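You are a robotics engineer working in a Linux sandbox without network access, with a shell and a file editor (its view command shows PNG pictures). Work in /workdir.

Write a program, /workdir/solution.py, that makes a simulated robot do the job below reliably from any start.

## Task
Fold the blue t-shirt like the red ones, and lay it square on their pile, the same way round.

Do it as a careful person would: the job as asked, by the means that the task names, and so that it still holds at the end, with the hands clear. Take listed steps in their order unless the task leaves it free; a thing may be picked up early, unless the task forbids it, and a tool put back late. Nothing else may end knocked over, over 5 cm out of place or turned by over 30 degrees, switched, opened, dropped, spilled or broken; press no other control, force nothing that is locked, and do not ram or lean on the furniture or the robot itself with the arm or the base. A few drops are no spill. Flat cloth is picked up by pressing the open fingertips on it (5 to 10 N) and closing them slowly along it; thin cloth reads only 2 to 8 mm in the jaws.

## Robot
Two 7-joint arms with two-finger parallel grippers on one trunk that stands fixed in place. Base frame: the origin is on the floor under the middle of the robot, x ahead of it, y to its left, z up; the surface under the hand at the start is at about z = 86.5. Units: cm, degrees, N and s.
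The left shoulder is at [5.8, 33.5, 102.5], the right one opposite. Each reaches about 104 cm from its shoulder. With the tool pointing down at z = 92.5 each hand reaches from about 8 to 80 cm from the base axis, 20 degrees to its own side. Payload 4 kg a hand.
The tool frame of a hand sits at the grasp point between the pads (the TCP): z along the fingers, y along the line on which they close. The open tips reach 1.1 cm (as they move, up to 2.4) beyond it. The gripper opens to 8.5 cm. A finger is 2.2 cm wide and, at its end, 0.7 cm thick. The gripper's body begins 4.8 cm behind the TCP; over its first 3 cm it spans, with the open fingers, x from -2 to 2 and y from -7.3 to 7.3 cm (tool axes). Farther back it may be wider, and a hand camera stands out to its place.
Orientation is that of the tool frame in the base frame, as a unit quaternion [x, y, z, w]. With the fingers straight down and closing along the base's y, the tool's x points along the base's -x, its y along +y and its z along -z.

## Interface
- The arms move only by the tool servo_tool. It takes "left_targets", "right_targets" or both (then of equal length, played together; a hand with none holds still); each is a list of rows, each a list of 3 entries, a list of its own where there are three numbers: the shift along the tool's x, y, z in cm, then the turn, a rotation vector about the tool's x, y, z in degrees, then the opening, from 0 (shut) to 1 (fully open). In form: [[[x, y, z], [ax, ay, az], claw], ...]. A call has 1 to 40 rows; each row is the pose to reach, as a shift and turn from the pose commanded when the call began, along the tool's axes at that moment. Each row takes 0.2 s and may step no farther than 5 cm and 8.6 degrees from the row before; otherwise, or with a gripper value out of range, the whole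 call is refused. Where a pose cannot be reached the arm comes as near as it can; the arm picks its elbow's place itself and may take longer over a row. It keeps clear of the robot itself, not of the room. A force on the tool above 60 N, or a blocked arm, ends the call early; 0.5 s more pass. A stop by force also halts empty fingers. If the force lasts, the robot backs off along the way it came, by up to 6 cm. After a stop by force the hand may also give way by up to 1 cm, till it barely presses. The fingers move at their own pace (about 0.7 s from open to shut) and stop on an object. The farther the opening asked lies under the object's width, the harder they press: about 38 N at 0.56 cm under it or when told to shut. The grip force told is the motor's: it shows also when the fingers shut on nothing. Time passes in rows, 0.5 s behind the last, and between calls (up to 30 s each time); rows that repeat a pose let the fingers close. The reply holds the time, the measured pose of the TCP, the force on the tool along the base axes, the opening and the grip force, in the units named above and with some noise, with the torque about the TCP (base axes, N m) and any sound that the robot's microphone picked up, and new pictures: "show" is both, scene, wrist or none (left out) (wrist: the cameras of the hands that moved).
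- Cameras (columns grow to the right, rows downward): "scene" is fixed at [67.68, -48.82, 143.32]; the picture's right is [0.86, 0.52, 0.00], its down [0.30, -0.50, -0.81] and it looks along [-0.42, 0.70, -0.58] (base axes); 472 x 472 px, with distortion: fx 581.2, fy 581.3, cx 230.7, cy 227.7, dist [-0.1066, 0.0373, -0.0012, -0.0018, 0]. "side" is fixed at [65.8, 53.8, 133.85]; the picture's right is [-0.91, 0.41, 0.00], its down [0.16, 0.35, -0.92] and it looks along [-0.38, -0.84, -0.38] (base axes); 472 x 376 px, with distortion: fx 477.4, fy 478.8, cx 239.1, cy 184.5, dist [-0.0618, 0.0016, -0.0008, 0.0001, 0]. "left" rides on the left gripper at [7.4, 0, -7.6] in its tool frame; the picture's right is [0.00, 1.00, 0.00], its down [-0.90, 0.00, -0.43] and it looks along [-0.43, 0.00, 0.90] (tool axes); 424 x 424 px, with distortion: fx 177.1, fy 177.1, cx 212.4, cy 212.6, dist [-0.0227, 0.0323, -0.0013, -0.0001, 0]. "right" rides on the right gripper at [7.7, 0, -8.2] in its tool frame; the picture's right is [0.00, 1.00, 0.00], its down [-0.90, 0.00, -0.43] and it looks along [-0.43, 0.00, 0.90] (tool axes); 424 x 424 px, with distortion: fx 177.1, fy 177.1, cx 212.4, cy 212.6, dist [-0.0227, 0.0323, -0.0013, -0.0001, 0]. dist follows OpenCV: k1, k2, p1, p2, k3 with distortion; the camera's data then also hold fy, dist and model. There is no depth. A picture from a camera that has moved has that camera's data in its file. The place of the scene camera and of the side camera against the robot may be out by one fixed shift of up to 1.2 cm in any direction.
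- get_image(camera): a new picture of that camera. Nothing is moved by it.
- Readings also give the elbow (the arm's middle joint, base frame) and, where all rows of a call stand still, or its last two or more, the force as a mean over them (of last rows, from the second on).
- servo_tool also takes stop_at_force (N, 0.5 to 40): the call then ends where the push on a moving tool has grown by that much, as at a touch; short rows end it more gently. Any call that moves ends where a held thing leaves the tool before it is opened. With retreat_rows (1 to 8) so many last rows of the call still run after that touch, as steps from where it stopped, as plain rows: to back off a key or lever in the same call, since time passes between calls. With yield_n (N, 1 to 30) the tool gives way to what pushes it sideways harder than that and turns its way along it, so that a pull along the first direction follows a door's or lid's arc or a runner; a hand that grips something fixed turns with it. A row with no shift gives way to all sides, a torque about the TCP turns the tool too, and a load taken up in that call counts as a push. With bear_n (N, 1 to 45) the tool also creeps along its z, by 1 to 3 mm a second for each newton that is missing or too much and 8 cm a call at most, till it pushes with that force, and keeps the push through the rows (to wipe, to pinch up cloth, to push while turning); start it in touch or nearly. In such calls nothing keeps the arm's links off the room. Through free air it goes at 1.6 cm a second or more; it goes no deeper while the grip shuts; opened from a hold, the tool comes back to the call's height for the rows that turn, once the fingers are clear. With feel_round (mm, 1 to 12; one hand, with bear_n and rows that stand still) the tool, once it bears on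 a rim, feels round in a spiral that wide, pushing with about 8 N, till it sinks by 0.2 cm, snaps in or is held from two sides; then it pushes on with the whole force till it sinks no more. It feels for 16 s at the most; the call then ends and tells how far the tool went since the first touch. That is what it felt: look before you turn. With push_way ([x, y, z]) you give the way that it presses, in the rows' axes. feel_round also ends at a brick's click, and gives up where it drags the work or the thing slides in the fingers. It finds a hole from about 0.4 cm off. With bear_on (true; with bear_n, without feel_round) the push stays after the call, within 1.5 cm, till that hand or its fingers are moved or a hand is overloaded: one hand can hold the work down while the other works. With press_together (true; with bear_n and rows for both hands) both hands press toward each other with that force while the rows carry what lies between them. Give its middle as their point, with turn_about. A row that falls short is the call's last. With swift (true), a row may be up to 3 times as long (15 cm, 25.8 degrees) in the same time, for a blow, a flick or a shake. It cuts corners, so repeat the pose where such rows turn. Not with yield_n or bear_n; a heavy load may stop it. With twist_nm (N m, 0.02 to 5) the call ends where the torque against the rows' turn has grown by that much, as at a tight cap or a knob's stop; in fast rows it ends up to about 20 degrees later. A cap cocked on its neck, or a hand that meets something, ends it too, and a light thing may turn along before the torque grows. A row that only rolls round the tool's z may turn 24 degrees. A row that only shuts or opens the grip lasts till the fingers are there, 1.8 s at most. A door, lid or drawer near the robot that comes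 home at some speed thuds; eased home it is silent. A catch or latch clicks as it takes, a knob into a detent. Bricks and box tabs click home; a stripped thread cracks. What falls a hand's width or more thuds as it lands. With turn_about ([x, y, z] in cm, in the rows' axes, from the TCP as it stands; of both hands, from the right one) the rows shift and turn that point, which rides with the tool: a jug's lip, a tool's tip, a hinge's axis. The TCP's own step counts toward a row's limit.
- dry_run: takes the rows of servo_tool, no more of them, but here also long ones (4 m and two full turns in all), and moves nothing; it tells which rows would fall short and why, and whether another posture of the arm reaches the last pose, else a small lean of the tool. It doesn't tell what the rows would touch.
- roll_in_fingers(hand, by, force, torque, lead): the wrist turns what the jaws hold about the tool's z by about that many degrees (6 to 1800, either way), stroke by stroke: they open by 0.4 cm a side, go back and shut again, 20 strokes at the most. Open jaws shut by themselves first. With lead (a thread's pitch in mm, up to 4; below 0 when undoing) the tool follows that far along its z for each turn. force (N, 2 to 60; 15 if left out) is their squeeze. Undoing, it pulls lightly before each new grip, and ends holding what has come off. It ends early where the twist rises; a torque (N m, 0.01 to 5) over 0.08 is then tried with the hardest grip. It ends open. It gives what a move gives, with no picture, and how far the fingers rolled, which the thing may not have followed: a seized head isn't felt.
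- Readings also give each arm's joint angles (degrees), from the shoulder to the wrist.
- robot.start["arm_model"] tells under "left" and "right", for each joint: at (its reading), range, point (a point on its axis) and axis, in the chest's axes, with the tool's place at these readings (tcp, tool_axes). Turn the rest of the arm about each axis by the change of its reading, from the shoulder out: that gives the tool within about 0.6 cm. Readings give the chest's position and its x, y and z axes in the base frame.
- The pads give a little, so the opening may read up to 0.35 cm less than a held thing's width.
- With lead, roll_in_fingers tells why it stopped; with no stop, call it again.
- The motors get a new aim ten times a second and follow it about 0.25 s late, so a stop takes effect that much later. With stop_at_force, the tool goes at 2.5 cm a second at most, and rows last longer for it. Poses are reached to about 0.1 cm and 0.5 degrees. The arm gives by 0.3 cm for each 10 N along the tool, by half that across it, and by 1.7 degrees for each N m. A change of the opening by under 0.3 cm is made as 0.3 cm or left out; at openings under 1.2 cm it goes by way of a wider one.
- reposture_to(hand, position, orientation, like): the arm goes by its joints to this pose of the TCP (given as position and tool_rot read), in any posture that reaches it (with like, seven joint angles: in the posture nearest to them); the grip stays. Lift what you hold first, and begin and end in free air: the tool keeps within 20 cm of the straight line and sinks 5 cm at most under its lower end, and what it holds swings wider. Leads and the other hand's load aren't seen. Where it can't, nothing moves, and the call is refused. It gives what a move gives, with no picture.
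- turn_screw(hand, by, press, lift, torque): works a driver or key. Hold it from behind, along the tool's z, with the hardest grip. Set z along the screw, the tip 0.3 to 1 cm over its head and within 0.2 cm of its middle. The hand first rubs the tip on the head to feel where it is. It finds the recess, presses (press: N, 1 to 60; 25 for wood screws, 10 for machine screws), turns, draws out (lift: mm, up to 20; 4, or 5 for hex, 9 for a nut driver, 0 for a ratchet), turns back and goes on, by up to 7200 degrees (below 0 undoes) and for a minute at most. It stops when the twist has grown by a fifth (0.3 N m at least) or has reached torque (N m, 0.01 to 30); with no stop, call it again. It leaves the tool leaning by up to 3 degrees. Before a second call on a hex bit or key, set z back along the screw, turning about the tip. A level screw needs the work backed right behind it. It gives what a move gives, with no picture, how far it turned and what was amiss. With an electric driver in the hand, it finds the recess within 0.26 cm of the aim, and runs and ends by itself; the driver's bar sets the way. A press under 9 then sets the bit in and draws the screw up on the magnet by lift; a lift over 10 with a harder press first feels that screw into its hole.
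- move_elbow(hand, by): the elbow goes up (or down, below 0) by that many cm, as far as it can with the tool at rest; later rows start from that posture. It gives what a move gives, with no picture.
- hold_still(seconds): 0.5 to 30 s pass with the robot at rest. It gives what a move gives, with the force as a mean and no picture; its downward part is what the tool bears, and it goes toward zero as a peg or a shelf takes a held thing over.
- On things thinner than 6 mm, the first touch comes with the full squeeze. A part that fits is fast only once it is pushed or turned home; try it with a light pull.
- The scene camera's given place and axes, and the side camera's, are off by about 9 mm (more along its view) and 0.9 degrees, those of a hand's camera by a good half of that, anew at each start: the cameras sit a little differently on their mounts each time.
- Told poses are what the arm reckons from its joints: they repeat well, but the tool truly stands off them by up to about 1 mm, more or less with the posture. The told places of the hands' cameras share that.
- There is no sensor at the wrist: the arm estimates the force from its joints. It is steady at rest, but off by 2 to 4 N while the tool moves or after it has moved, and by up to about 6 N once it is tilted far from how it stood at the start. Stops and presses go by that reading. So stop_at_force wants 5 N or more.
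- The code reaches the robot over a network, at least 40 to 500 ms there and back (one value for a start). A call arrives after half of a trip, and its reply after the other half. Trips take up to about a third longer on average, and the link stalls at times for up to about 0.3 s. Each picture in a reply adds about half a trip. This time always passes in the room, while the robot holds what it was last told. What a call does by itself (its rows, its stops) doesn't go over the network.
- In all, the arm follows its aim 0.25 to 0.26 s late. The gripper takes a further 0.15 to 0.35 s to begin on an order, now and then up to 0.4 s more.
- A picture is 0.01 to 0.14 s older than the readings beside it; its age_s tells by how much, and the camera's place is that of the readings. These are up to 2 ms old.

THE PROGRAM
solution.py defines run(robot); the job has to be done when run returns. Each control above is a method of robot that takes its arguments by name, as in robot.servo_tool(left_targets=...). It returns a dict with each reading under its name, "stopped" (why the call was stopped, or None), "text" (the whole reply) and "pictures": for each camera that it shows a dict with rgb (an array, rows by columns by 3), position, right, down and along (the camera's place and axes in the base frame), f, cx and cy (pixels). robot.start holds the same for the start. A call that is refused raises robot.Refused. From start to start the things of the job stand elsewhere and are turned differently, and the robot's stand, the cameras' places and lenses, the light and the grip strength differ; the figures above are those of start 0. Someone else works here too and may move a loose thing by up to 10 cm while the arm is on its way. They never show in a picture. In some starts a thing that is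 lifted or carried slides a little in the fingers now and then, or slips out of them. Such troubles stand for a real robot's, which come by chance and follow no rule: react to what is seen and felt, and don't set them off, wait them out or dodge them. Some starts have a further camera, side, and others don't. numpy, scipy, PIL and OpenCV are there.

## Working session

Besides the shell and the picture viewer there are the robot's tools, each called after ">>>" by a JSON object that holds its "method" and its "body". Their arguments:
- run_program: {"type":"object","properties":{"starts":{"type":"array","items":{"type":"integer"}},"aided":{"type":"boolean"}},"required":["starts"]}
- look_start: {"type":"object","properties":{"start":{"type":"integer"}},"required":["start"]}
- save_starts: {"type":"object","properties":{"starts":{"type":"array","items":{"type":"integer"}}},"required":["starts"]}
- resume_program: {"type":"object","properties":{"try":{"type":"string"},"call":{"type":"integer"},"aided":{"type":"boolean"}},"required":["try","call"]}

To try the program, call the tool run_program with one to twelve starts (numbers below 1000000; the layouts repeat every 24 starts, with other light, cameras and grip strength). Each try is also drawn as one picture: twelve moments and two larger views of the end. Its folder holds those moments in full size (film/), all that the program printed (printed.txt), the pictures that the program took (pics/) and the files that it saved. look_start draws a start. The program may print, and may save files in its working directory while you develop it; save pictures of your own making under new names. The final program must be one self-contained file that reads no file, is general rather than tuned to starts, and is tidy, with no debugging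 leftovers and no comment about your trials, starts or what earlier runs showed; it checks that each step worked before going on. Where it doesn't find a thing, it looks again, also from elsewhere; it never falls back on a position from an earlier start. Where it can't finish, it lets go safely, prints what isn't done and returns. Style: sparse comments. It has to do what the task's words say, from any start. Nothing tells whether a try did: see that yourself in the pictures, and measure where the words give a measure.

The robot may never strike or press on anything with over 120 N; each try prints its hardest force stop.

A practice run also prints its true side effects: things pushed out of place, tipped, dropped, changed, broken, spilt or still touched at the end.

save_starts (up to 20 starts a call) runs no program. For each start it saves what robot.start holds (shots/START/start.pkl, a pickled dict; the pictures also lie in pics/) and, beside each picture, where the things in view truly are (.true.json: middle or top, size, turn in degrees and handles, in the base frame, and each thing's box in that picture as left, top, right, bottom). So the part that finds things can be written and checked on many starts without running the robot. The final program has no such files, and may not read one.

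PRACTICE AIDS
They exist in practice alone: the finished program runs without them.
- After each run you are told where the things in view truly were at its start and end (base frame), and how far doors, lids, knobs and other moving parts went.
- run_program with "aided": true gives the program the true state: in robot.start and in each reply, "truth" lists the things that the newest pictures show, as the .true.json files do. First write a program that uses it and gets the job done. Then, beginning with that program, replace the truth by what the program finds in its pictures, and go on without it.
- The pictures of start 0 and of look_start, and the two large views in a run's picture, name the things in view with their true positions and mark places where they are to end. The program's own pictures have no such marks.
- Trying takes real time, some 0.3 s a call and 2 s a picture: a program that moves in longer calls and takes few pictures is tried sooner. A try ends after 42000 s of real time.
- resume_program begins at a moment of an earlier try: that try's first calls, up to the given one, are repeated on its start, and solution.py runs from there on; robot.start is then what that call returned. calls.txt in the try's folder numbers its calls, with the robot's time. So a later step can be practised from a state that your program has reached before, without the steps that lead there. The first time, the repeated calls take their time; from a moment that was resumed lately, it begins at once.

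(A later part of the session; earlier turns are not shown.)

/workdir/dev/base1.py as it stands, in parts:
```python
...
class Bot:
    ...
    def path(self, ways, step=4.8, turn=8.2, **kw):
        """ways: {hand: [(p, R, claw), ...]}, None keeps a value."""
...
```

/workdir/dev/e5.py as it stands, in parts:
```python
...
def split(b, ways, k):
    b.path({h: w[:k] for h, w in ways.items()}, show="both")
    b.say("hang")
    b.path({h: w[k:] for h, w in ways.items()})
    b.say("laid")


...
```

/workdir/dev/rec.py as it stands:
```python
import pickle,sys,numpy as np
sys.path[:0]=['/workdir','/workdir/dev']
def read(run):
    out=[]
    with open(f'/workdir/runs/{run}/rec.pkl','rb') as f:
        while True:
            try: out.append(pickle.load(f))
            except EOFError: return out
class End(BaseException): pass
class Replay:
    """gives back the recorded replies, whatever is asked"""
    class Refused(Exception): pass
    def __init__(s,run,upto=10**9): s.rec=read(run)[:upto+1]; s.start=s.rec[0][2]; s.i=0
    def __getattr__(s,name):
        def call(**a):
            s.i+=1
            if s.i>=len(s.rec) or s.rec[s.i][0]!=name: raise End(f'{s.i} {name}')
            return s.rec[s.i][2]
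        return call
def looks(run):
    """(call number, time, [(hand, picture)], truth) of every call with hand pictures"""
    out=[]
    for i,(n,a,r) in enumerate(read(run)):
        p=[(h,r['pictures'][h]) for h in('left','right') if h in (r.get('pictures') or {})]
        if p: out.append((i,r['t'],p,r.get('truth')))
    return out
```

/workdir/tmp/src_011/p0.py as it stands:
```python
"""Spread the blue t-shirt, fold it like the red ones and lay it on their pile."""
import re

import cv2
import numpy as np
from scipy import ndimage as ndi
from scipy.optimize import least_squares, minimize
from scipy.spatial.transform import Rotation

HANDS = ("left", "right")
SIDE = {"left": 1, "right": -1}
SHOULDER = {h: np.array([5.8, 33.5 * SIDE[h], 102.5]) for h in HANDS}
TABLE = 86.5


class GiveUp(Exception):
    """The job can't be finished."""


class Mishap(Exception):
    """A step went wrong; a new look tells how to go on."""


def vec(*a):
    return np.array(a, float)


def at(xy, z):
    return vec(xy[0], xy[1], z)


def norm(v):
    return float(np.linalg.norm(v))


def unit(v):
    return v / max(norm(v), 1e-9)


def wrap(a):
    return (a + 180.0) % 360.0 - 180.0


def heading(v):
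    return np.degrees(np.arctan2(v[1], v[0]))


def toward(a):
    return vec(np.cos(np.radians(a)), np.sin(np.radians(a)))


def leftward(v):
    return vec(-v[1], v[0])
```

View /workdir/tmp/b.png

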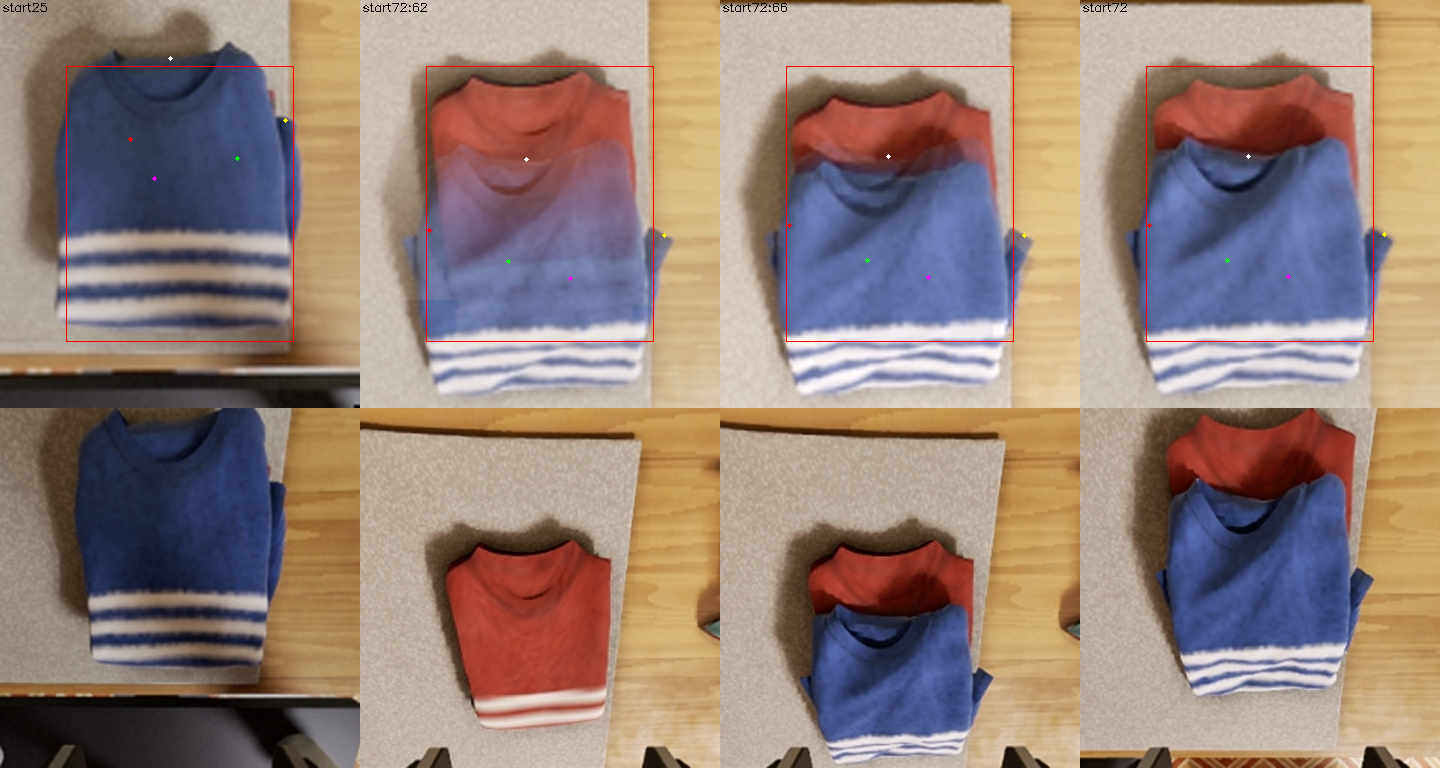

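```bash
cd /workdir && python3 - <<'E'
import sys,re
sys.path[:0]=['/workdir','/workdir/dev']
import rec
R=rec.read('015_start30')
for i in (47,48):
    r=R[i][2];print(i,r['stopped'],[k for k in r if not k.startswith(('left','right'))]);print('\n'.join(l[:400] for l in r['text'].split('\n') if 'short' in l or 'near' in l or 'elbow' in l))
E
grep -c SHORT runs/01[0-5]*/log.txt | grep -v ':0'; sed -n 1,200p dev/kin.py
```

```text
47 None ['stopped', 'text', 't', 'chest position', 'chest axes', 'truth', 'pictures']
left_elbow: [10.31, 33.11, 144.29]
right_elbow: [26.99, -14.7, 134.01]
right hand out of reach, approached as far as the arm can: row 6 (row 6: the arm would meet the other arm; short by 3.5 cm and 0.0 degrees)
48 None ['stopped', 'text', 't', 'chest position', 'chest axes', 'truth', 'pictures']
left_elbow: [10.31, 33.11, 144.29]
left hand out of reach, approached as far as the arm can: row 2 (row 2: the arm would meet the other arm; short by 2.6 cm and 2.0 degrees)
right_elbow: [23.61, -19.6, 138.3]
runs/011_start10/log.txt:2
runs/011_start24/log.txt:15
runs/015_start30/log.txt:2
import numpy as np, pickle
from scipy.spatial.transform import Rotation as Rot
class Arm:
    def __init__(s, m, chest):
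        s.at=np.array(m['at']); s.rng=np.array(m['range']); s.pt=np.array(m['point'])+chest; s.ax=np.array(m['axis']); s.ax/=np.linalg.norm(s.ax,axis=1)[:,None]
        s.tcp=np.array(m['tcp'])+chest; s.R=np.array(m['tool_axes']).T
    def fk(s,q):
        R=np.eye(3); t=np.zeros(3); P=[];A=[]
        for i in range(7):
            p=R@s.pt[i]+t; a=R@s.ax[i]; P.append(p); A.append(a)
            Q=Rot.from_rotvec(a*np.radians(q[i]-s.at[i])).as_matrix()
            R=Q@R; t=Q@(t-p)+p
        return R@s.tcp+t, R@s.R, np.array(P), np.array(A)
    def ik(s,q,p,R,it=30):
        q=np.array(q,float)
        for _ in range(it):
            t,Q,P,A=s.fk(q)
            e=np.r_[p-t,20*Rot.from_matrix(R@Q.T).as_rotvec()]
            if np.linalg.norm(e)<0.02 and _>2: break
            J=np.vstack([np.cross(A,t-P).T,20*A.T])
            for k in range(3):
                d=np.degrees(J.T@np.linalg.solve(J@J.T+0.5*np.eye(6),e))
                bad=((q+d<s.rng[:,0]+2)&(d<0))|((q+d>s.rng[:,1]-2)&(d>0))
                if not bad.any(): break
                J[:,bad]=0
            if False:
                g=np.zeros(7); g[:3]=np.cross(A[:3],P[3]-P[:3])[:,2]; g[2]-=0.05*q[2]
                d+=0.4*(g-np.linalg.pinv(J)@(J@g))
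            d*=min(1,10/(np.abs(d).max()+1e-9)); q=np.clip(q+d,s.rng[:,0]+2,s.rng[:,1]-2)
        return q,np.linalg.norm(e)
def yl(q):
    import solution as S
    y,l=S.yaw_and_lean(Rot.from_quat(q).as_matrix()); return f'yaw{y:.0f} lean{l.round().astype(int).tolist()}'
class Refused(Exception): pass
class Fake:
    """kinematics only stand-in, to catch slips in the code before a slow try"""
    Refused=Refused
    def __init__(s,n,verbose=True):
        import json,glob
        s.start=pickle.load(open(f'/workdir/shots/{n}/start.pkl','rb'))
        T={}
        for f in glob.glob(f'/workdir/shots/{n}/pics/*.true.json'):
            for t in json.load(open(f))['things']: T[(t['name'],tuple(t['centre']))]=t
        s.start['truth']=list(T.values())
        s.s=dict(s.start); s.v=verbose
        s.arm={h:Arm(s.start['arm_model'][h],np.array(s.start['chest position'])) for h in('left','right')}
        s.q={h:s.arm[h].at.copy() for h in s.arm}; s.n=0
    def out(s):
        for h in s.arm:
            p,R,P,A=s.arm[h].fk(s.q[h]); s.s[h+'_position']=p.round(2).tolist(); s.s[h+'_tool_rot']=Rot.from_matrix(R).as_quat().tolist(); s.s[h+'_joint angles']=s.q[h].round(1).tolist(); s.s[h+'_elbow']=P[3].round(1).tolist()
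        return dict(s.s)
    def gap(s):
        pts=[]
        for h in s.arm:
            p,R,P,A=s.arm[h].fk(s.q[h]); ch=[P[1],P[3],P[5],p-6*R[:,2]]
            pts.append(np.vstack([np.linspace(a,b,10) for a,b in zip(ch,ch[1:])]))
        return np.linalg.norm(pts[0][:,None]-pts[1][None],axis=2).min()
    def servo_tool(s,show=None,swift=False,**kw):
        s.n+=1; k=3 if swift else 1; worst={}; g=99
        st={h:s.arm[h].fk(s.q[h])[:2] for h in s.arm}; n=0
        hs=[h for h in s.arm if kw.get(h+'_targets')]
        n=len(kw[hs[0]+'_targets']); assert 1<=n<=40 and all(len(kw[h+'_targets'])==n for h in hs)
        for i in range(n):
            for h in hs:
                rows=kw[h+'_targets']; r=rows[i]; pr=rows[i-1] if i else [[0,0,0],[0,0,0],0]
                d=np.linalg.norm(np.subtract(r[0],pr[0])); rv=(Rot.from_rotvec(pr[1],degrees=True).inv()*Rot.from_rotvec(r[1],degrees=True)).as_rotvec(degrees=True)
                a=np.linalg.norm(rv)
                if d>5*k or a>(24 if (np.linalg.norm(rv[:2])<0.05 and d<0.01) else 8.6*k) or not 0<=r[2]<=1: raise Refused(f'row {i} {d} {a}')
                p0,R0=st[h]
                s.q[h],e=s.arm[h].ik(s.q[h],p0+R0@r[0],R0@Rot.from_rotvec(r[1],degrees=True).as_matrix())
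                worst[h]=max(worst.get(h,0),e)
                s.s[h+'_opening']=max(0.4,8.5*r[2])
            g=min(g,s.gap()); s.ey=max(getattr(s,'ey',0),s.arm['left'].fk(s.q['left'])[2][3,1]); s.qm=np.maximum(getattr(s,'qm',0),np.abs([s.q[h] for h in s.arm]).max(0))
        s.s['t']=round(s.s['t']+0.2*n+0.9,1)
        o=s.out()
        if s.v: print('   [%d] t%.1f n%d gap %.0f'%(s.n,s.s['t'],n,g),*[f"{h[0]} err {worst[h]:.1f} q{s.q[h].round().astype(int).tolist()} tip{np.round(s.s[h+'_position']).astype(int).tolist()} {yl(s.s[h+'_tool_rot'])}" for h in hs])
        return o
    def get_image(s,camera): return s.out()
    def dry_run(s,**kw): return s.out()
    def hold_still(s,seconds): s.s['t']+=seconds; return s.out()
    def reposture_to(s,hand,position,orientation,like=None):
        s.q[hand],e=s.arm[hand].ik(like if like is not None else s.q[hand],np.array(position),Rot.from_quat(orientation).as_matrix(),200)
        if s.v: print('   reposture',hand,round(e,2),s.q[hand].round())
        s.s['t']+=4
        return s.out()
```

```bash
cd /workdir; ls; wc -l src/*.py dev/*.py; cat build.sh; cat src/p0.py
```

```text
__pycache__
build.sh
dev
final.py
pics
runs
shots
solution.py
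src
start0
tmp
    54 src/p0.py
   219 src/p1.py
   136 src/p2.py
   229 src/p3.py
   400 src/p4.py
    90 dev/base0.py
   184 dev/base1.py
    22 dev/e1.py
    74 dev/e2.py
    58 dev/e3.py
    76 dev/e4.py
    33 dev/e5.py
   117 dev/e6.py
   128 dev/e7.py
    16 dev/fin.py
    11 dev/fk.py
    51 dev/fk2.py
    85 dev/kin.py
   271 dev/lib.py
    12 dev/logs.py
    11 dev/mont.py
    33 dev/orth.py
    26 dev/rec.py
    47 dev/see.py
    40 dev/tail.py
    14 dev/tips.py
    28 dev/vis0.py
    98 dev/vis1.py
    13 dev/zoom.py
  2576 total
#!/bin/sh
cd /workdir
cat src/p0.py src/p1.py src/p2.py src/p3.py src/p4.py > final.py
if [ "$1" = final ]; then cp final.py solution.py; else cat final.py dev/tail.py > solution.py; fi
python3 -m py_compile solution.py
"""Spread the blue t-shirt, fold it like the red ones and lay it on their pile."""
import contextlib
import re

import cv2
import numpy as np
from scipy import ndimage as ndi
from scipy.optimize import least_squares, minimize
from scipy.spatial.transform import Rotation

HANDS = ("left", "right")
SIDE = {"left": 1, "right": -1}
SHOULDER = {h: np.array([5.8, 33.5 * SIDE[h], 102.5]) for h in HANDS}
TABLE = 86.5


class GiveUp(Exception):
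    """The job can't be finished."""


class Mishap(Exception):
    """A step went wrong; a new look tells how to go on."""


def vec(*a):
    return np.array(a, float)


def at(xy, z):
    return vec(xy[0], xy[1], z)


def norm(v):
    return float(np.linalg.norm(v))


def unit(v):
    return v / max(norm(v), 1e-9)


def wrap(a):
    return (a + 180.0) % 360.0 - 180.0


def heading(v):
    return np.degrees(np.arctan2(v[1], v[0]))


def toward(a):
    return vec(np.cos(np.radians(a)), np.sin(np.radians(a)))


def leftward(v):
    return vec(-v[1], v[0])
```

```bash
cd /workdir; cat src/p1.py
```

```text
# ---------------------------------------------------------------- seeing

CELL = 0.25
GX, GY = np.meshgrid(np.arange(10, 100, CELL), np.arange(-100, 100, CELL), indexing="ij")


def points(mask):
    return np.stack([GX[mask], GY[mask]], -1)


def sample(field, p):
    index = (p[..., 0] - GX[0, 0]) / CELL, (p[..., 1] - GY[0, 0]) / CELL
    return ndi.map_coordinates(field.astype(np.float32), index, order=1)


def morph(mask, op, radius):
    n = 2 * int(round(radius / CELL)) + 1
    return cv2.morphologyEx(mask.astype(np.uint8), op, cv2.getStructuringElement(cv2.MORPH_ELLIPSE, (n, n))) > 0


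def largest(mask):
    label, _ = ndi.label(mask)
    return label == 1 + np.argmax(np.bincount(label.ravel(), minlength=2)[1:])


def area(mask):
    return mask.sum() * CELL ** 2


def outline(mask):
    found, _ = cv2.findContours(mask.astype(np.uint8), cv2.RETR_EXTERNAL, cv2.CHAIN_APPROX_NONE)
    j, i = max(found, key=len)[:, 0].T
    return np.stack([GX[i, j], GY[i, j]], -1)


def camera(pic, fix):
    axes = np.array([pic["right"], pic["down"], pic["along"]]).T
    return pic["position"] + axes @ fix[:3], axes @ Rotation.from_rotvec(fix[3:], degrees=True).as_matrix()


class View:
    """A hand camera's picture laid on a level plane, its colours taken relative to the mat's."""

    def __init__(self, pic, fix, z):
        eye, axes = camera(pic, fix)
        x, y, depth = np.moveaxis((np.stack([GX, GY, np.full_like(GX, z)], -1) - eye) @ axes, -1, 0)
        x, y = x / np.maximum(depth, 1e-3), y / np.maximum(depth, 1e-3)
        k1, k2, p1, p2, k3 = pic.get("dist", np.zeros(5))
        r2 = np.minimum(x * x + y * y, 9.0)
        gain = 1 + r2 * (k1 + r2 * (k2 + r2 * k3))
        u = pic["cx"] + pic["f"] * (x * gain + 2 * p1 * x * y + p2 * (r2 + 2 * x * x))
        v = pic["cy"] + pic.get("fy", pic["f"]) * (y * gain + p1 * (r2 + 2 * y * y) + 2 * p2 * x * y)
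        past_fingers = (y < 0.08) | ((np.abs(x) < 0.22) & (y < 0.55))
        self.seen = (depth > 0) & (u > 1) & (u < pic["rgb"].shape[1] - 2) & (v > 1) & past_fingers
        self.slant = np.hypot(GX - eye[0], GY - eye[1]) / (eye[2] - z)
        self.rgb = cv2.remap(pic["rgb"].astype(np.float32), u.astype(np.float32), v.astype(np.float32), cv2.INTER_LINEAR) + 3
        r, g, b = np.moveaxis(cv2.GaussianBlur(self.rgb, (0, 0), 1.5), -1, 0)
        warm = (r - b) / (r + b)
        grey = self.seen & (self.slant < 1.0) & (g > 45) & (warm > -0.06) & (warm < 0.24)
        r, g, b = np.moveaxis(self.rgb / np.median(self.rgb[grey if grey.sum() > 200 else self.seen], 0), -1, 0)
        self.blue = (b - r) / (b + r + 0.04)
        self.red = (r - 2 * g + b) / (r + g + b + 0.06) * (r > b)
        self.light = g

    def speckle(self):
        g = np.log(self.rgb.sum(-1))
        g = cv2.GaussianBlur(g, (0, 0), 0.7) - cv2.GaussianBlur(g, (0, 0), 3)
        mat = self.seen & (np.abs(self.blue) < 0.1) & (self.slant < 1.3) & (self.light > 0.4)
        return np.clip(g, -0.06, 0.06), morph(mat, cv2.MORPH_ERODE, 1.0)


def match_speckle(a, b, half=20, search=16):
    """Rows of x, y in the first view and x, y of the same patch of mat in the second."""
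    rows, wide = [], half + search
    both = ndi.minimum_filter(a[1] & b[1], 2 * half + 1)
    both[:wide] = both[-wide:] = both[:, :wide] = both[:, -wide:] = False
    for i, j in np.argwhere(both[::half, ::half]) * half:
        c = cv2.matchTemplate(b[0][i - wide:i + wide + 1, j - wide:j + wide + 1],
                              a[0][i - half:i + half + 1, j - half:j + half + 1], cv2.TM_CCOEFF_NORMED)
        k, l = np.unravel_index(c.argmax(), c.shape)
        if 0 < min(k, l) and max(k, l) < 2 * search and c.max() > c.mean() + 4.5 * c.std():
            peak = [n - search + 0.5 * (s[0] - s[2]) / (s[0] - 2 * s[1] + s[2] - 1e-9)
                    for n, s in ((k, c[k - 1:k + 2, l]), (l, c[k, l - 1:l + 2]))]
            rows.append((GX[i, j], GY[i, j], GX[i, j] + CELL * peak[0], GY[i, j] + CELL * peak[1]))
    return np.array(rows)


class Eyes:
    """Learns how the hand cameras sit on their mounts by making their views of the mat agree."""

    def __init__(self):
        self.fix = np.zeros(12)
        self.shots, self.links = [], []

    def learn(self, pics):
        if len(self.shots) >= 16:
            return
        for h, pic in pics.items():
            shot = (h, pic, View(pic, np.zeros(6), TABLE).speckle())
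            for other in self.shots:
                rows = match_speckle(shot[2], other[2])
                if len(rows):
                    self.links.append((shot, other, rows))
            self.shots.append(shot)
        if self.links:
            for loss, scale in (("soft_l1", 0.3), ("cauchy", 0.1)):
                self.fix = least_squares(self.mismatch, self.fix, loss=loss, f_scale=scale).x

    def mismatch(self, fix):
        def place(shot, xy):
            told_eye, told_axes = camera(shot[1], np.zeros(6))
            eye, axes = camera(shot[1], fix[:6] if shot[0] == "left" else fix[6:])
            ray = (np.c_[xy, np.full(len(xy), TABLE)] - told_eye) @ told_axes @ axes.T
            return eye[:2] + ray[:, :2] * (TABLE - eye[2]) / ray[:, 2:]
        errors = [(place(a, rows[:, :2]) - place(b, rows[:, 2:])).ravel() for a, b, rows in self.links]
        return np.concatenate(errors + [0.1 * fix])

    def views(self, shots, z):
        return [View(pic, self.fix[:6] if h == "left" else self.fix[6:], z) for h, pic in shots]


def merged(views, name):
    weight = np.array([v.seen / (0.3 + v.slant ** 2) ** 4 for v in views])
    field = sum(w * getattr(v, name) for w, v in zip(weight, views)) / np.maximum(weight.sum(0), 1e-12)
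    return field.astype(np.float32)


def find_mat(views, inside):
    """Near, far, right and left edge of the mat round a point on it; nan where one isn't seen."""
    seen = np.any([v.seen for v in views], 0)
    blue = merged(views, "blue")
    bare = morph(seen & (blue < 0.12) & (merged(views, "red") < 0.1), cv2.MORPH_ERODE, 0.5)
    edges = []
    for axis, grid in enumerate((GX, GY)):
        band = np.abs(GY - inside[1]) < 30 if axis == 0 else (GX > edges[0] + 2) & (GX < edges[1] - 2)
        line = grid[:, 0] if axis == 0 else grid[0]
        for sign in (-1, 1):
            inner, outer = np.roll(blue, 3 * sign, axis), np.roll(blue, -3 * sign, axis)
            valid = band & np.roll(bare, 3 * sign, axis) & np.roll(seen, -3 * sign, axis)
            step = np.where(valid & (inner > -0.25) & (outer < -0.15), np.clip(inner - outer, 0, 0.3), 0)
            count = valid.sum(1 - axis)
            score = step.sum(1 - axis) / np.maximum(count, 1) * (count * CELL > 12) * (sign * (line - inside[axis]) > 0)
            strong, n = ndi.label(score > 0.08)
            first = strong == (1 if sign > 0 else n)
            edges.append(np.average(line[first], weights=score[first] ** 2) if n else np.nan)
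    return np.array(edges)


class Cloth:
    """The blue shirt, or the red pile, as seen from above."""

    def __init__(self, views, dye="blue", within=True):
        blue, self.light = merged(views, "blue"), merged(views, "light")
        dyed = morph((blue > 0.19 if dye == "blue" else merged(views, "red") > 0.06) & within, cv2.MORPH_OPEN, 0.3)
        body = largest(morph(dyed, cv2.MORPH_CLOSE, 1.8))
        beside = morph(body, cv2.MORPH_DILATE, 2.0)
        around = morph(body, cv2.MORPH_DILATE, 5.0) & ~beside & (np.abs(blue) < 0.1) & (self.light > 0)
        bright = self.light > 1.17 * (np.percentile(self.light[around], 80) if around.any() else 1.0)
        white = morph(beside & ~dyed & bright & (blue > -0.1) & within, cv2.MORPH_OPEN, 0.3)
        self.mask = ndi.binary_fill_holes(largest(body | morph(body & dyed | white, cv2.MORPH_CLOSE, 0.8) & beside))
        self.stripes = morph(morph(self.mask, cv2.MORPH_ERODE, 0.5) & ~dyed & (blue < 0.12), cv2.MORPH_OPEN, 0.3)
        self.print = morph(morph(self.stripes, cv2.MORPH_CLOSE, 1.5), cv2.MORPH_OPEN, 1.0)
        self.found = area(self.mask) > 100
        if self.found:
            self.points, self.edge = points(self.mask), outline(self.mask)
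            self.centre = self.points.mean(0)

    def around(self, p, radius):
        return np.linalg.norm(self.points - p, axis=1) < radius

    def farthest(self, direction, among=None):
        p = self.edge if among is None or not among.any() else self.edge[among]
        reach = p @ direction
        return p[reach > reach.max() - 0.4].mean(0)

    def corner(self, guess, outward, radius=4.5):
        gap = np.linalg.norm(self.edge - guess, axis=1)
        return self.farthest(outward, gap < max(radius, gap.min() + 2))

    def inward(self, p, radius=4.5):
        near = self.points[self.around(p, radius)]
        return unit((near.mean(0) if len(near) else self.centre) - p)

    def free_corner(self, shunned=()):
        """The square, smooth, outlying corner of a crumpled garment: a cuff's or the hem's."""
        shade = np.log(self.light[self.mask] + 1e-3)
        core = morph(self.mask, cv2.MORPH_ERODE, 0.5)[self.mask]

        def flaw(p):
            fill = self.around(p, 3.0).sum() * CELL ** 2 / (9 * np.pi)
            patch = shade[core & self.around(p, 3.5)]
            rough = patch.std() if len(patch) > 9 else 1.0
            outlying = min(norm(p - self.centre), 11.0)
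            return abs(fill - 0.28) + 0.7 * rough - 0.02 * outlying + any(norm(p - q) < 4 for q in shunned)
        return min(self.edge, key=flaw)


class Box:
    """The rectangle that a folded garment fills; up is its direction nearest to the robot's x."""

    def __init__(self, cloth):
        angle = cv2.minAreaRect(cloth.edge.astype(np.float32))[2]
        self.up = toward((angle + 45) % 90 - 45)
        self.left = leftward(self.up)
        axes = np.array([self.up, self.left])
        local = cloth.points @ axes.T
        ends, sides = np.quantile(local[:, 0], [0.001, 0.999]), np.quantile(local[:, 1], [0.03, 0.97])
        self.size = vec(np.ptp(ends) + CELL, np.ptp(sides) / 0.94)
        self.centre = vec(ends.mean(), sides.mean()) @ axes
        self.overhang = np.abs(local[:, 1] - sides.mean()).max() - self.size[1] / 2
        self.fill = area(cloth.mask) / self.size.prod()

    def place(self, along, across):
        return self.centre + along * self.up + across * self.left

    def covers(self, p, margin=0.0):
        return bool(np.all(np.abs(np.array([self.up, self.left]) @ (p[:2] - self.centre)) < self.size / 2 + margin))
```

```bash
cd /workdir; cat src/p2.py
```

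```text
# ---------------------------------------------------------------- the shirt's pattern

# Half of the flat shirt as (along from the hem, across from the middle), and the print on its front.
HEM, ARMPIT, CUFF, SEAM, NECK = vec(0, 16), vec(25.4, 16), vec(32.3, 24.8), vec(39.3, 14), vec(43.3, 5.2)
TORSO = [HEM, ARMPIT, SEAM, NECK, vec(42, 0)]
SLEEVE = [ARMPIT, vec(24.4, 20), CUFF, SEAM]
PRINT = [vec(11.5, 12.3), vec(27, 12.3)]
MIDDLE = vec(22, 0)
PATCH = np.stack(np.meshgrid(np.arange(-40, 40, 0.5), np.arange(-40, 40, 0.5), indexing="ij"), -1).astype(np.float32)


def sided(p, side):
    return p * vec(1, side)


def drawn(*halves):
    image = np.zeros((640, 640), np.uint8)
    for half in halves:
        ring = np.array(half + [sided(p, -1) for p in half[::-1]])
        cv2.fillPoly(image, [np.round((ring - MIDDLE + 40.2) * 8).astype(np.int32)[:, ::-1]], 255)
    return cv2.resize(image.astype(np.float32) / 255, (160, 160), interpolation=cv2.INTER_AREA)


PATTERN = np.dstack([drawn(TORSO), drawn(TORSO, SLEEVE), drawn(PRINT)])


class Pose:
    """Where the pattern lies: its hem's middle, the way to the collar and the way to its left as seen from above."""

    def __init__(self, origin, up, left=None):
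        self.origin, self.up = origin, up
        self.left = leftward(up) if left is None else left

    def world(self, p):
        return self.origin + p[0] * self.up + p[1] * self.left

    def local(self, p):
        return (p - self.origin) @ np.array([self.up, self.left]).T

    def mirrored(self, point, normal):
        flip = np.eye(2) - 2 * np.outer(normal, normal)
        return Pose(point + flip @ (self.origin - point), flip @ self.up, flip @ self.left)

    def render(self, centre):
        start = (self.local(centre - 40) - MIDDLE + 40) * 2
        warp = vec((self.left[1], self.left[0], start[1]), (self.up[1], self.up[0], start[0]))
        return cv2.warpAffine(PATTERN, warp, (160, 160), flags=cv2.INTER_LINEAR | cv2.WARP_INVERSE_MAP)


def misfit(model, mask):
    """Cells where the torso is missing or cloth lies outside the pattern; sleeves curl, so they count less."""
    return np.maximum(mask - model[..., 1], 0) + (1 - mask) * (0.7 * model[..., 0] + 0.3 * model[..., 1])


def polish(cost, guesses, steps):
    tries = [minimize(cost, g, method="Nelder-Mead",
                      options={"initial_simplex": np.vstack([g, g + np.diag(steps)]), "xatol": 0.1, "fatol": 0.3})
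             for g in guesses]
    return min(tries, key=lambda t: t.fun).x


class Flat:
    """The shirt taken as lying open, at least at its hem. Errors are areas in cm2."""

    def __init__(self, cloth):
        centre, spot = cloth.centre, PATCH + cloth.centre
        mask, printed = sample(cloth.mask, spot), sample(cloth.print, spot)
        self.face_up = area(cloth.print) > 120

        def pose(x):
            return Pose(centre + x[:2] - MIDDLE[0] * toward(x[2]), toward(x[2]))

        def errors(x):
            p = pose(x)
            model = p.render(centre)
            wrong = misfit(model, mask) + 0.5 * np.abs(printed - self.face_up * model[..., 2])
            low = spot @ p.up < p.origin @ p.up + 21
            return wrong[low].sum() / 4, wrong[~low].sum() / 4

        def cost(x):
            low, high = errors(x)
            return low + 0.4 * high

        guesses = sorted((np.r_[shift * toward(a), a] for a in range(0, 360, 10) for shift in (0, 4)), key=cost)
        best = polish(cost, guesses[:6], [2, 2, 6])
        self.pose = pose(best)
        self.hem_error, self.top_error = errors(best)
        self.hem_open = self.hem_error < 100 and self.top_error < 440


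class Doubled:
    """The shirt taken as folded once along a long side of its outline."""

    def __init__(self, cloth):
        centre = cloth.centre
        mask = sample(cloth.mask, PATCH + centre)

        def poses(x):
            pose = Pose(centre + x[:2] - MIDDLE[0] * toward(x[2]), toward(x[2]))
            return pose, pose.mirrored(centre + x[4] * toward(x[3]), toward(x[3]))

        def model(x):
            kept = np.clip((x[4] - PATCH @ toward(x[3]).astype(np.float32)) * 2 + 0.5, 0, 1)[..., None]
            return np.maximum(*[p.render(centre) for p in poses(x)]) * kept

        def cost(x):
            return misfit(model(x), mask).sum() / 4

        guesses = []
        for a, offset in self.long_sides(cloth.edge - centre):
            normal, along = toward(a), leftward(toward(a))
            for turn in range(0, 360, 10):
                for depth in (0, 4, 8):
                    x = np.r_[(offset - depth) * normal, turn, a, offset]
                    shape = model(x)[..., 1]
                    x[:2] -= along * (shape * (PATCH @ along)).sum() / shape.sum()
                    guesses.append(x)
        best = polish(cost, sorted(guesses, key=cost)[:6], [2, 2, 6, 4, 1.5])
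        self.error = cost(best)
        self.cuffs = []
        for side in (1, -1):
            pose = min(poses(best), key=lambda p: p.world(sided(CUFF, side)) @ toward(best[3]))
            tip = pose.world(sided(CUFF, side))
            self.cuffs.append((tip, unit(tip - pose.world(sided(vec(30, 12), side)))))

    @staticmethod
    def long_sides(edge):
        hull = cv2.approxPolyDP(cv2.convexHull(edge.astype(np.float32)), 2.5, True)[:, 0]
        sides = sorted(zip(hull, np.roll(hull, 1, 0)), key=lambda s: -norm(s[0] - s[1]))[:2]
        for a, b in sides:
            normal = unit(leftward(b - a))
            normal *= np.sign(a @ normal)
            for turn in (-6, 0, 6):
                yield heading(normal) + turn, a @ normal - 2.0
```

```bash
cd /workdir; cat src/p3.py
```

```text
# ---------------------------------------------------------------- the arms

TIP = 2.45
UPPER_ARM, FOREARM, WRIST = 42.1, 31.4, 31.0
# Balls that cover a hand (camera, gripper, wrist): x, y, z in the tool frame, and radius.
BULK = np.array([[10, 4, -9.5, 1.2], [10, -4, -9.5, 1.2], [0, 4, -8, 3.2], [0, -4, -8, 3.2],
                 [0, 0, -16, 4.7], [0, 0, -WRIST, 6]])
LEANS = np.stack(np.meshgrid(*[np.arange(-110, 111, 2.5)] * 2), -1).reshape(-1, 2)
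UPRIGHT = vec(0, 0)
UP = vec(0, 0, 1)
BITE = 0.45


def tool_axes(yaw, lean):
    """The camera at heading yaw, the fingers tipped from straight down by lean, a level vector in degrees."""
    lean = np.asarray(lean, float)
    tipped = Rotation.from_rotvec(np.stack([lean[..., 1], -lean[..., 0], 0 * lean[..., 0]], -1), degrees=True)
    turned = Rotation.from_rotvec(np.multiply.outer(yaw, UP), degrees=True)
    return (tipped * turned).as_matrix() @ np.diag([1.0, -1.0, -1.0])


def yaw_and_lean(axes):
    lean = unit(axes[:2, 2]) * np.degrees(np.arccos(np.clip(-axes[2, 2], -1, 1)))
    return -heading(axes[:, 0] @ tool_axes(0.0, lean)), lean


def high_elbow(arm):
    """The highest place of the elbow, given the wrist's; both from the shoulder."""
    d = np.linalg.norm(arm, axis=-1, keepdims=True)
    along = np.minimum((UPPER_ARM ** 2 - FOREARM ** 2 + d * d) / (2 * d), UPPER_ARM)
    up = UP - arm * arm[..., 2:] / d ** 2
    return arm * along / d + up / np.linalg.norm(up, axis=-1, keepdims=True) * np.sqrt(UPPER_ARM ** 2 - along ** 2)


class Rig:
    """Moves the hands. A pose is (place of the shut fingertips, tool axes, opening)."""

    def __init__(self, robot):
        self.robot, self.state = robot, dict(robot.start)
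        self.claw = dict.fromkeys(HANDS, 1.0)
        self.yaw = dict.fromkeys(HANDS, 0.0)
        self.wall = 75.0

    def call(self, name, **args):
        reply = getattr(self.robot, name)(**args)
        self.state.update(reply)
        return reply

    def axes(self, h):
        return Rotation.from_quat(self.state[h + "_tool_rot"]).as_matrix()

    def tip(self, h):
        return self.state[h + "_position"] + TIP * self.axes(h)[:, 2]

    def holds(self, h):
        return self.claw[h] == 0 and self.state[h + "_opening"] > 0.1

    def strain(self, h, tip, axes, other=None):
        """How far, in cm, poses go past the arm's reach or into the wall, the table or the other hand's half."""
        balls = tip + np.einsum("nij,kj->nki", axes, BULK[:, :3] - TIP * UP)
        arm = balls[:, -1] - SHOULDER[h]
        span = np.linalg.norm(arm, axis=1)
        forearm = arm - high_elbow(arm)
        bend = np.arccos(np.clip((forearm * axes[:, :, 2]).sum(1) / np.linalg.norm(forearm, axis=1), -1, 1))
        excess = [span - 71.5, 35 - span, (np.degrees(bend) - 110) / 2, 19 - balls[:, -1, 0],
                  5 * (balls[..., 0] + BULK[:, 3] - self.wall).max(1),
                  5 * (TABLE + 1.5 + BULK[:, 3] - balls[..., 2]).max(1)]
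        if other is not None:
            excess.append(((balls - (tip + other) / 2)[..., :2] @ unit((other - tip)[:2]) + BULK[:, 3]).max(1))
        return np.maximum(excess, 0).sum(0)

    def lean_for(self, h, tip, yaw, lean=UPRIGHT, other=None):
        leans = np.vstack([lean, LEANS])
        cost = 100 * self.strain(h, tip, tool_axes(yaw, leans), other) + np.linalg.norm(leans - lean, axis=1)
        return leans[cost.argmin()]

    def reaches(self, h, tip, yaw):
        return self.strain(h, tip, tool_axes(yaw, LEANS[np.linalg.norm(LEANS, axis=1) < 78])).min() == 0

    def pose(self, h, tip, yaw, claw, lean=UPRIGHT, other=None):
        return tip, tool_axes(yaw, self.lean_for(h, tip, yaw, lean, other)), claw

    def grip(self, h, tip, closing, other=None, bound=None):
        """Cost, yaw and axes of the best pose that has both fingertips level and closes near the given heading.

        If the hand is bound for a far place, it already leans and turns as it will have to there."""
        swing, tilt = (g.ravel() for g in np.meshgrid(np.arange(-130, 131, 5.0), np.arange(-40, 56, 2.5)))
        yaw = heading(tip - SHOULDER[h]) + swing
        leans = (tilt * toward(yaw)).T
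        axes = tool_axes(yaw, leans)
        off = (yaw - closing) % 180 - 90
        cost = 20 * self.strain(h, tip, axes, other) + (off / 20) ** 2 + (swing / 90) ** 2
        if bound is not None:
            leans -= self.lean_for(h, bound, -90.0)
            cost += ((yaw - heading(bound - SHOULDER[h])) / 75) ** 4 + (off / 10) ** 2
        cost += (leans ** 2).sum(1) / 25 ** 2
        best = cost.argmin()
        return cost[best], yaw[best], axes[best]

    def play(self, rows, show="none", **options):
        """Sends rows of poses; a move that ends early goes on only if nothing was hit or lost."""
        held = [h for h in rows if self.holds(h)]
        count, done = len(next(iter(rows.values()))), 0
        while done < count:
            batch, targets = min(40, count - done), {}
            for h in rows:
                start, axes = vec(*self.state[h + "_position"]), self.axes(h)
                targets[h + "_targets"] = [
                    [((tip - TIP * a[:, 2] - start) @ axes).tolist(),
                     Rotation.from_matrix(axes.T @ a).as_rotvec(degrees=True).tolist(), float(claw)]
                    for tip, a, claw in rows[h][done:done + batch]]
            try:
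                reply = self.call("servo_tool", show=show if done + batch == count else "none", **targets, **options)
            except self.robot.Refused as why:
                raise Mishap(f"a move was refused: {why}")
            row = re.search(r"row (\d+)", reply["stopped"] or "")
            done += min(int(row.group(1)), batch) if row else batch
            for h in rows:
                self.claw[h] = rows[h][done - 1][2]
            if reply["stopped"]:
                if "left the tool" not in reply["stopped"] or not all(self.holds(h) or self.claw[h] for h in held):
                    raise Mishap(reply["stopped"])
                if done < count:
                    return self.move({h: rows[h][done:] for h in rows}, show=show, **options)
        return reply

    def move(self, ways, step=4.7, **options):
        """Takes the hands, in step with each other, through lists of poses."""
        last = {h: (self.tip(h), self.axes(h)) for h in ways}
        rows = {h: [] for h in ways}
        for k in range(max(map(len, ways.values()))):
            legs = {}
            for h, way in ways.items():
                (tip, axes, claw), (old_tip, old_axes) = way[min(k, len(way) - 1)], last[h]
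                legs[h] = tip - old_tip, Rotation.from_matrix(old_axes.T @ axes).as_rotvec(), claw
            count = int(max(max((norm(d) + TIP * norm(turn)) / step, np.degrees(norm(turn)) / 8.2)
                            for d, turn, _ in legs.values())) + 1
            for h, (d, turn, claw) in legs.items():
                tip, axes = last[h]
                rows[h] += [(tip + u * d, axes @ Rotation.from_rotvec(u * turn).as_matrix(), claw)
                            for u in np.arange(1, count + 1) / count]
                last[h] = rows[h][-1][:2]
        return self.play(rows, **options)

    def shifted(self, h, shift, claw):
        yaw, lean = yaw_and_lean(self.axes(h))
        return self.pose(h, self.tip(h) + shift, yaw, claw, lean)

    def cleared(self, h):
        """The hand's pose, raised if need be to pass over what lies on the table."""
        short = TABLE + 10 - self.tip(h)[2]
        return self.shifted(h, (short + 1) * UP, self.claw[h]) if short > 0 else (self.tip(h), self.axes(h), self.claw[h])

    def reposture(self, h, tip, axes):
        """Goes to a pose with the elbow straight above the line from shoulder to wrist."""
        out = heading(tip - (TIP + WRIST) * axes[:, 2] - SHOULDER[h])
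        self.call("reposture_to", hand=h, position=(tip - TIP * axes[:, 2]).tolist(),
                  orientation=Rotation.from_matrix(axes).as_quat().tolist(), like=[-SIDE[h] * out, 10, 0, 75, 0, 95, 0])

    def home(self, h):
        """Turns the hand camera outward, where it stays clear of the table when the tool leans to reach."""
        tip = vec(40, 22 * SIDE[h], 118)
        self.reposture(h, *self.pose(h, tip, heading(tip - SHOULDER[h]), 1.0)[:2])

    def untwist(self):
        """Undoes the roll that the upper arms gather from move to move; it would swing the elbows out."""
        for h in HANDS:
            if abs(self.state[h + "_joint angles"][2]) > 20 and self.tip(h)[2] > TABLE + 20 and not self.holds(h):
                with contextlib.suppress(self.robot.Refused):
                    self.reposture(h, self.tip(h), self.axes(h))

    def pinch(self, spots, idle=None, bound=None, claw=BITE, thick=0.0):
        """Pinches up cloth at {hand: (point on the surface, closing heading)} while the idle hand goes its way.

        A hand that gets nothing, or less than the thickness wanted, tries once more, deeper."""
        self.untwist()
        ways, goals = dict(idle or {}), {}
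        for h, (point, closing) in spots.items():
            other = next((spots[k][0] for k in spots if k != h), None)
            cost, self.yaw[h], axes = self.grip(h, point, closing, other, bound and bound[h])
            if cost > 80:
                raise Mishap("the cloth is out of reach there")
            goals[h] = point + 1.1 * abs(axes[2, 0]) * UP, axes
            above = self.pose(h, point + 11 * UP, self.yaw[h], claw, yaw_and_lean(axes)[1], other)
            ways[h] = [self.cleared(h), above, (goals[h][0] + 2.5 * UP, axes, claw)]
        self.move(ways)
        for depth in (0.0, 0.25):
            empty = [h for h in spots if not self.holds(h) or self.state[h + "_opening"] < thick]
            if depth and empty:
                self.move({h: [(goals[h][0] + UP, goals[h][1], claw)] * 5 for h in empty})
            if empty:
                self.play({h: self.closing_rows(goals[h][0] - depth * UP, goals[h][1], claw) for h in empty})
        if not all(self.holds(h) for h in spots):
            raise Mishap("the fingers shut on nothing")

    @staticmethod
    def closing_rows(tip, axes, claw):
        # The slight rocking keeps the rows short, so the fingers close at an even, slow pace.
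        heights = (1.2, 0.4, 0.1, -0.13, -0.08, -0.03, 0, 0, 0, 0, 0, 0)
        shares = (1, 1, 1, 1, 0.8, 0.6, 0.4, 0.2, 0, 0, 0, 0)
        return [(tip + z * UP + 0.15 * (i % 2) * axes[:, 0], axes, claw * share)
                for i, (z, share) in enumerate(zip(heights, shares))]

    def carry(self, paths, turn=0.0, leans=None, **options):
        """Takes held cloth along {hand: [fingertip places]}, the wrists turning with it."""
        ways = {}
        for h, path in paths.items():
            other = next((paths[k] for k in paths if k != h), [None] * len(path))
            self.yaw[h] += turn
            wanted = leans[h] if leans else [UPRIGHT] * len(path)
            ways[h] = [self.pose(h, p, self.yaw[h], 0.0, lean, q) for p, q, lean in zip(path, other, wanted)]
        self.move(ways, **options)
        if not all(self.holds(h) for h in paths):
            raise Mishap("the cloth slipped out of the fingers")

    def release(self, wipes, claw=BITE):
        """Opens the hands and draws each off along its level wipe, then up."""
        ways = {}
        for h, wipe in wipes.items():
            ways[h] = [self.shifted(h, at(u * wipe, z), claw)
                       for u, z in ((0, 0), (0.02, 0), (0.2, 0), (0.45, 0), (0.7, 0), (1, 0.5), (1, 4), (1, 12))]
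        self.move(ways)

    def back_off(self, hands, claw=0.35):
        """Opens the hands and draws each back along its fingers, then up."""
        self.move({h: [self.shifted(h, z * UP - back * self.axes(h)[:, 2], claw)
                       for back, z in ((0, 0), (0, 0), (0.2, 0), (3, 1), (3, 9))] for h in hands})
```

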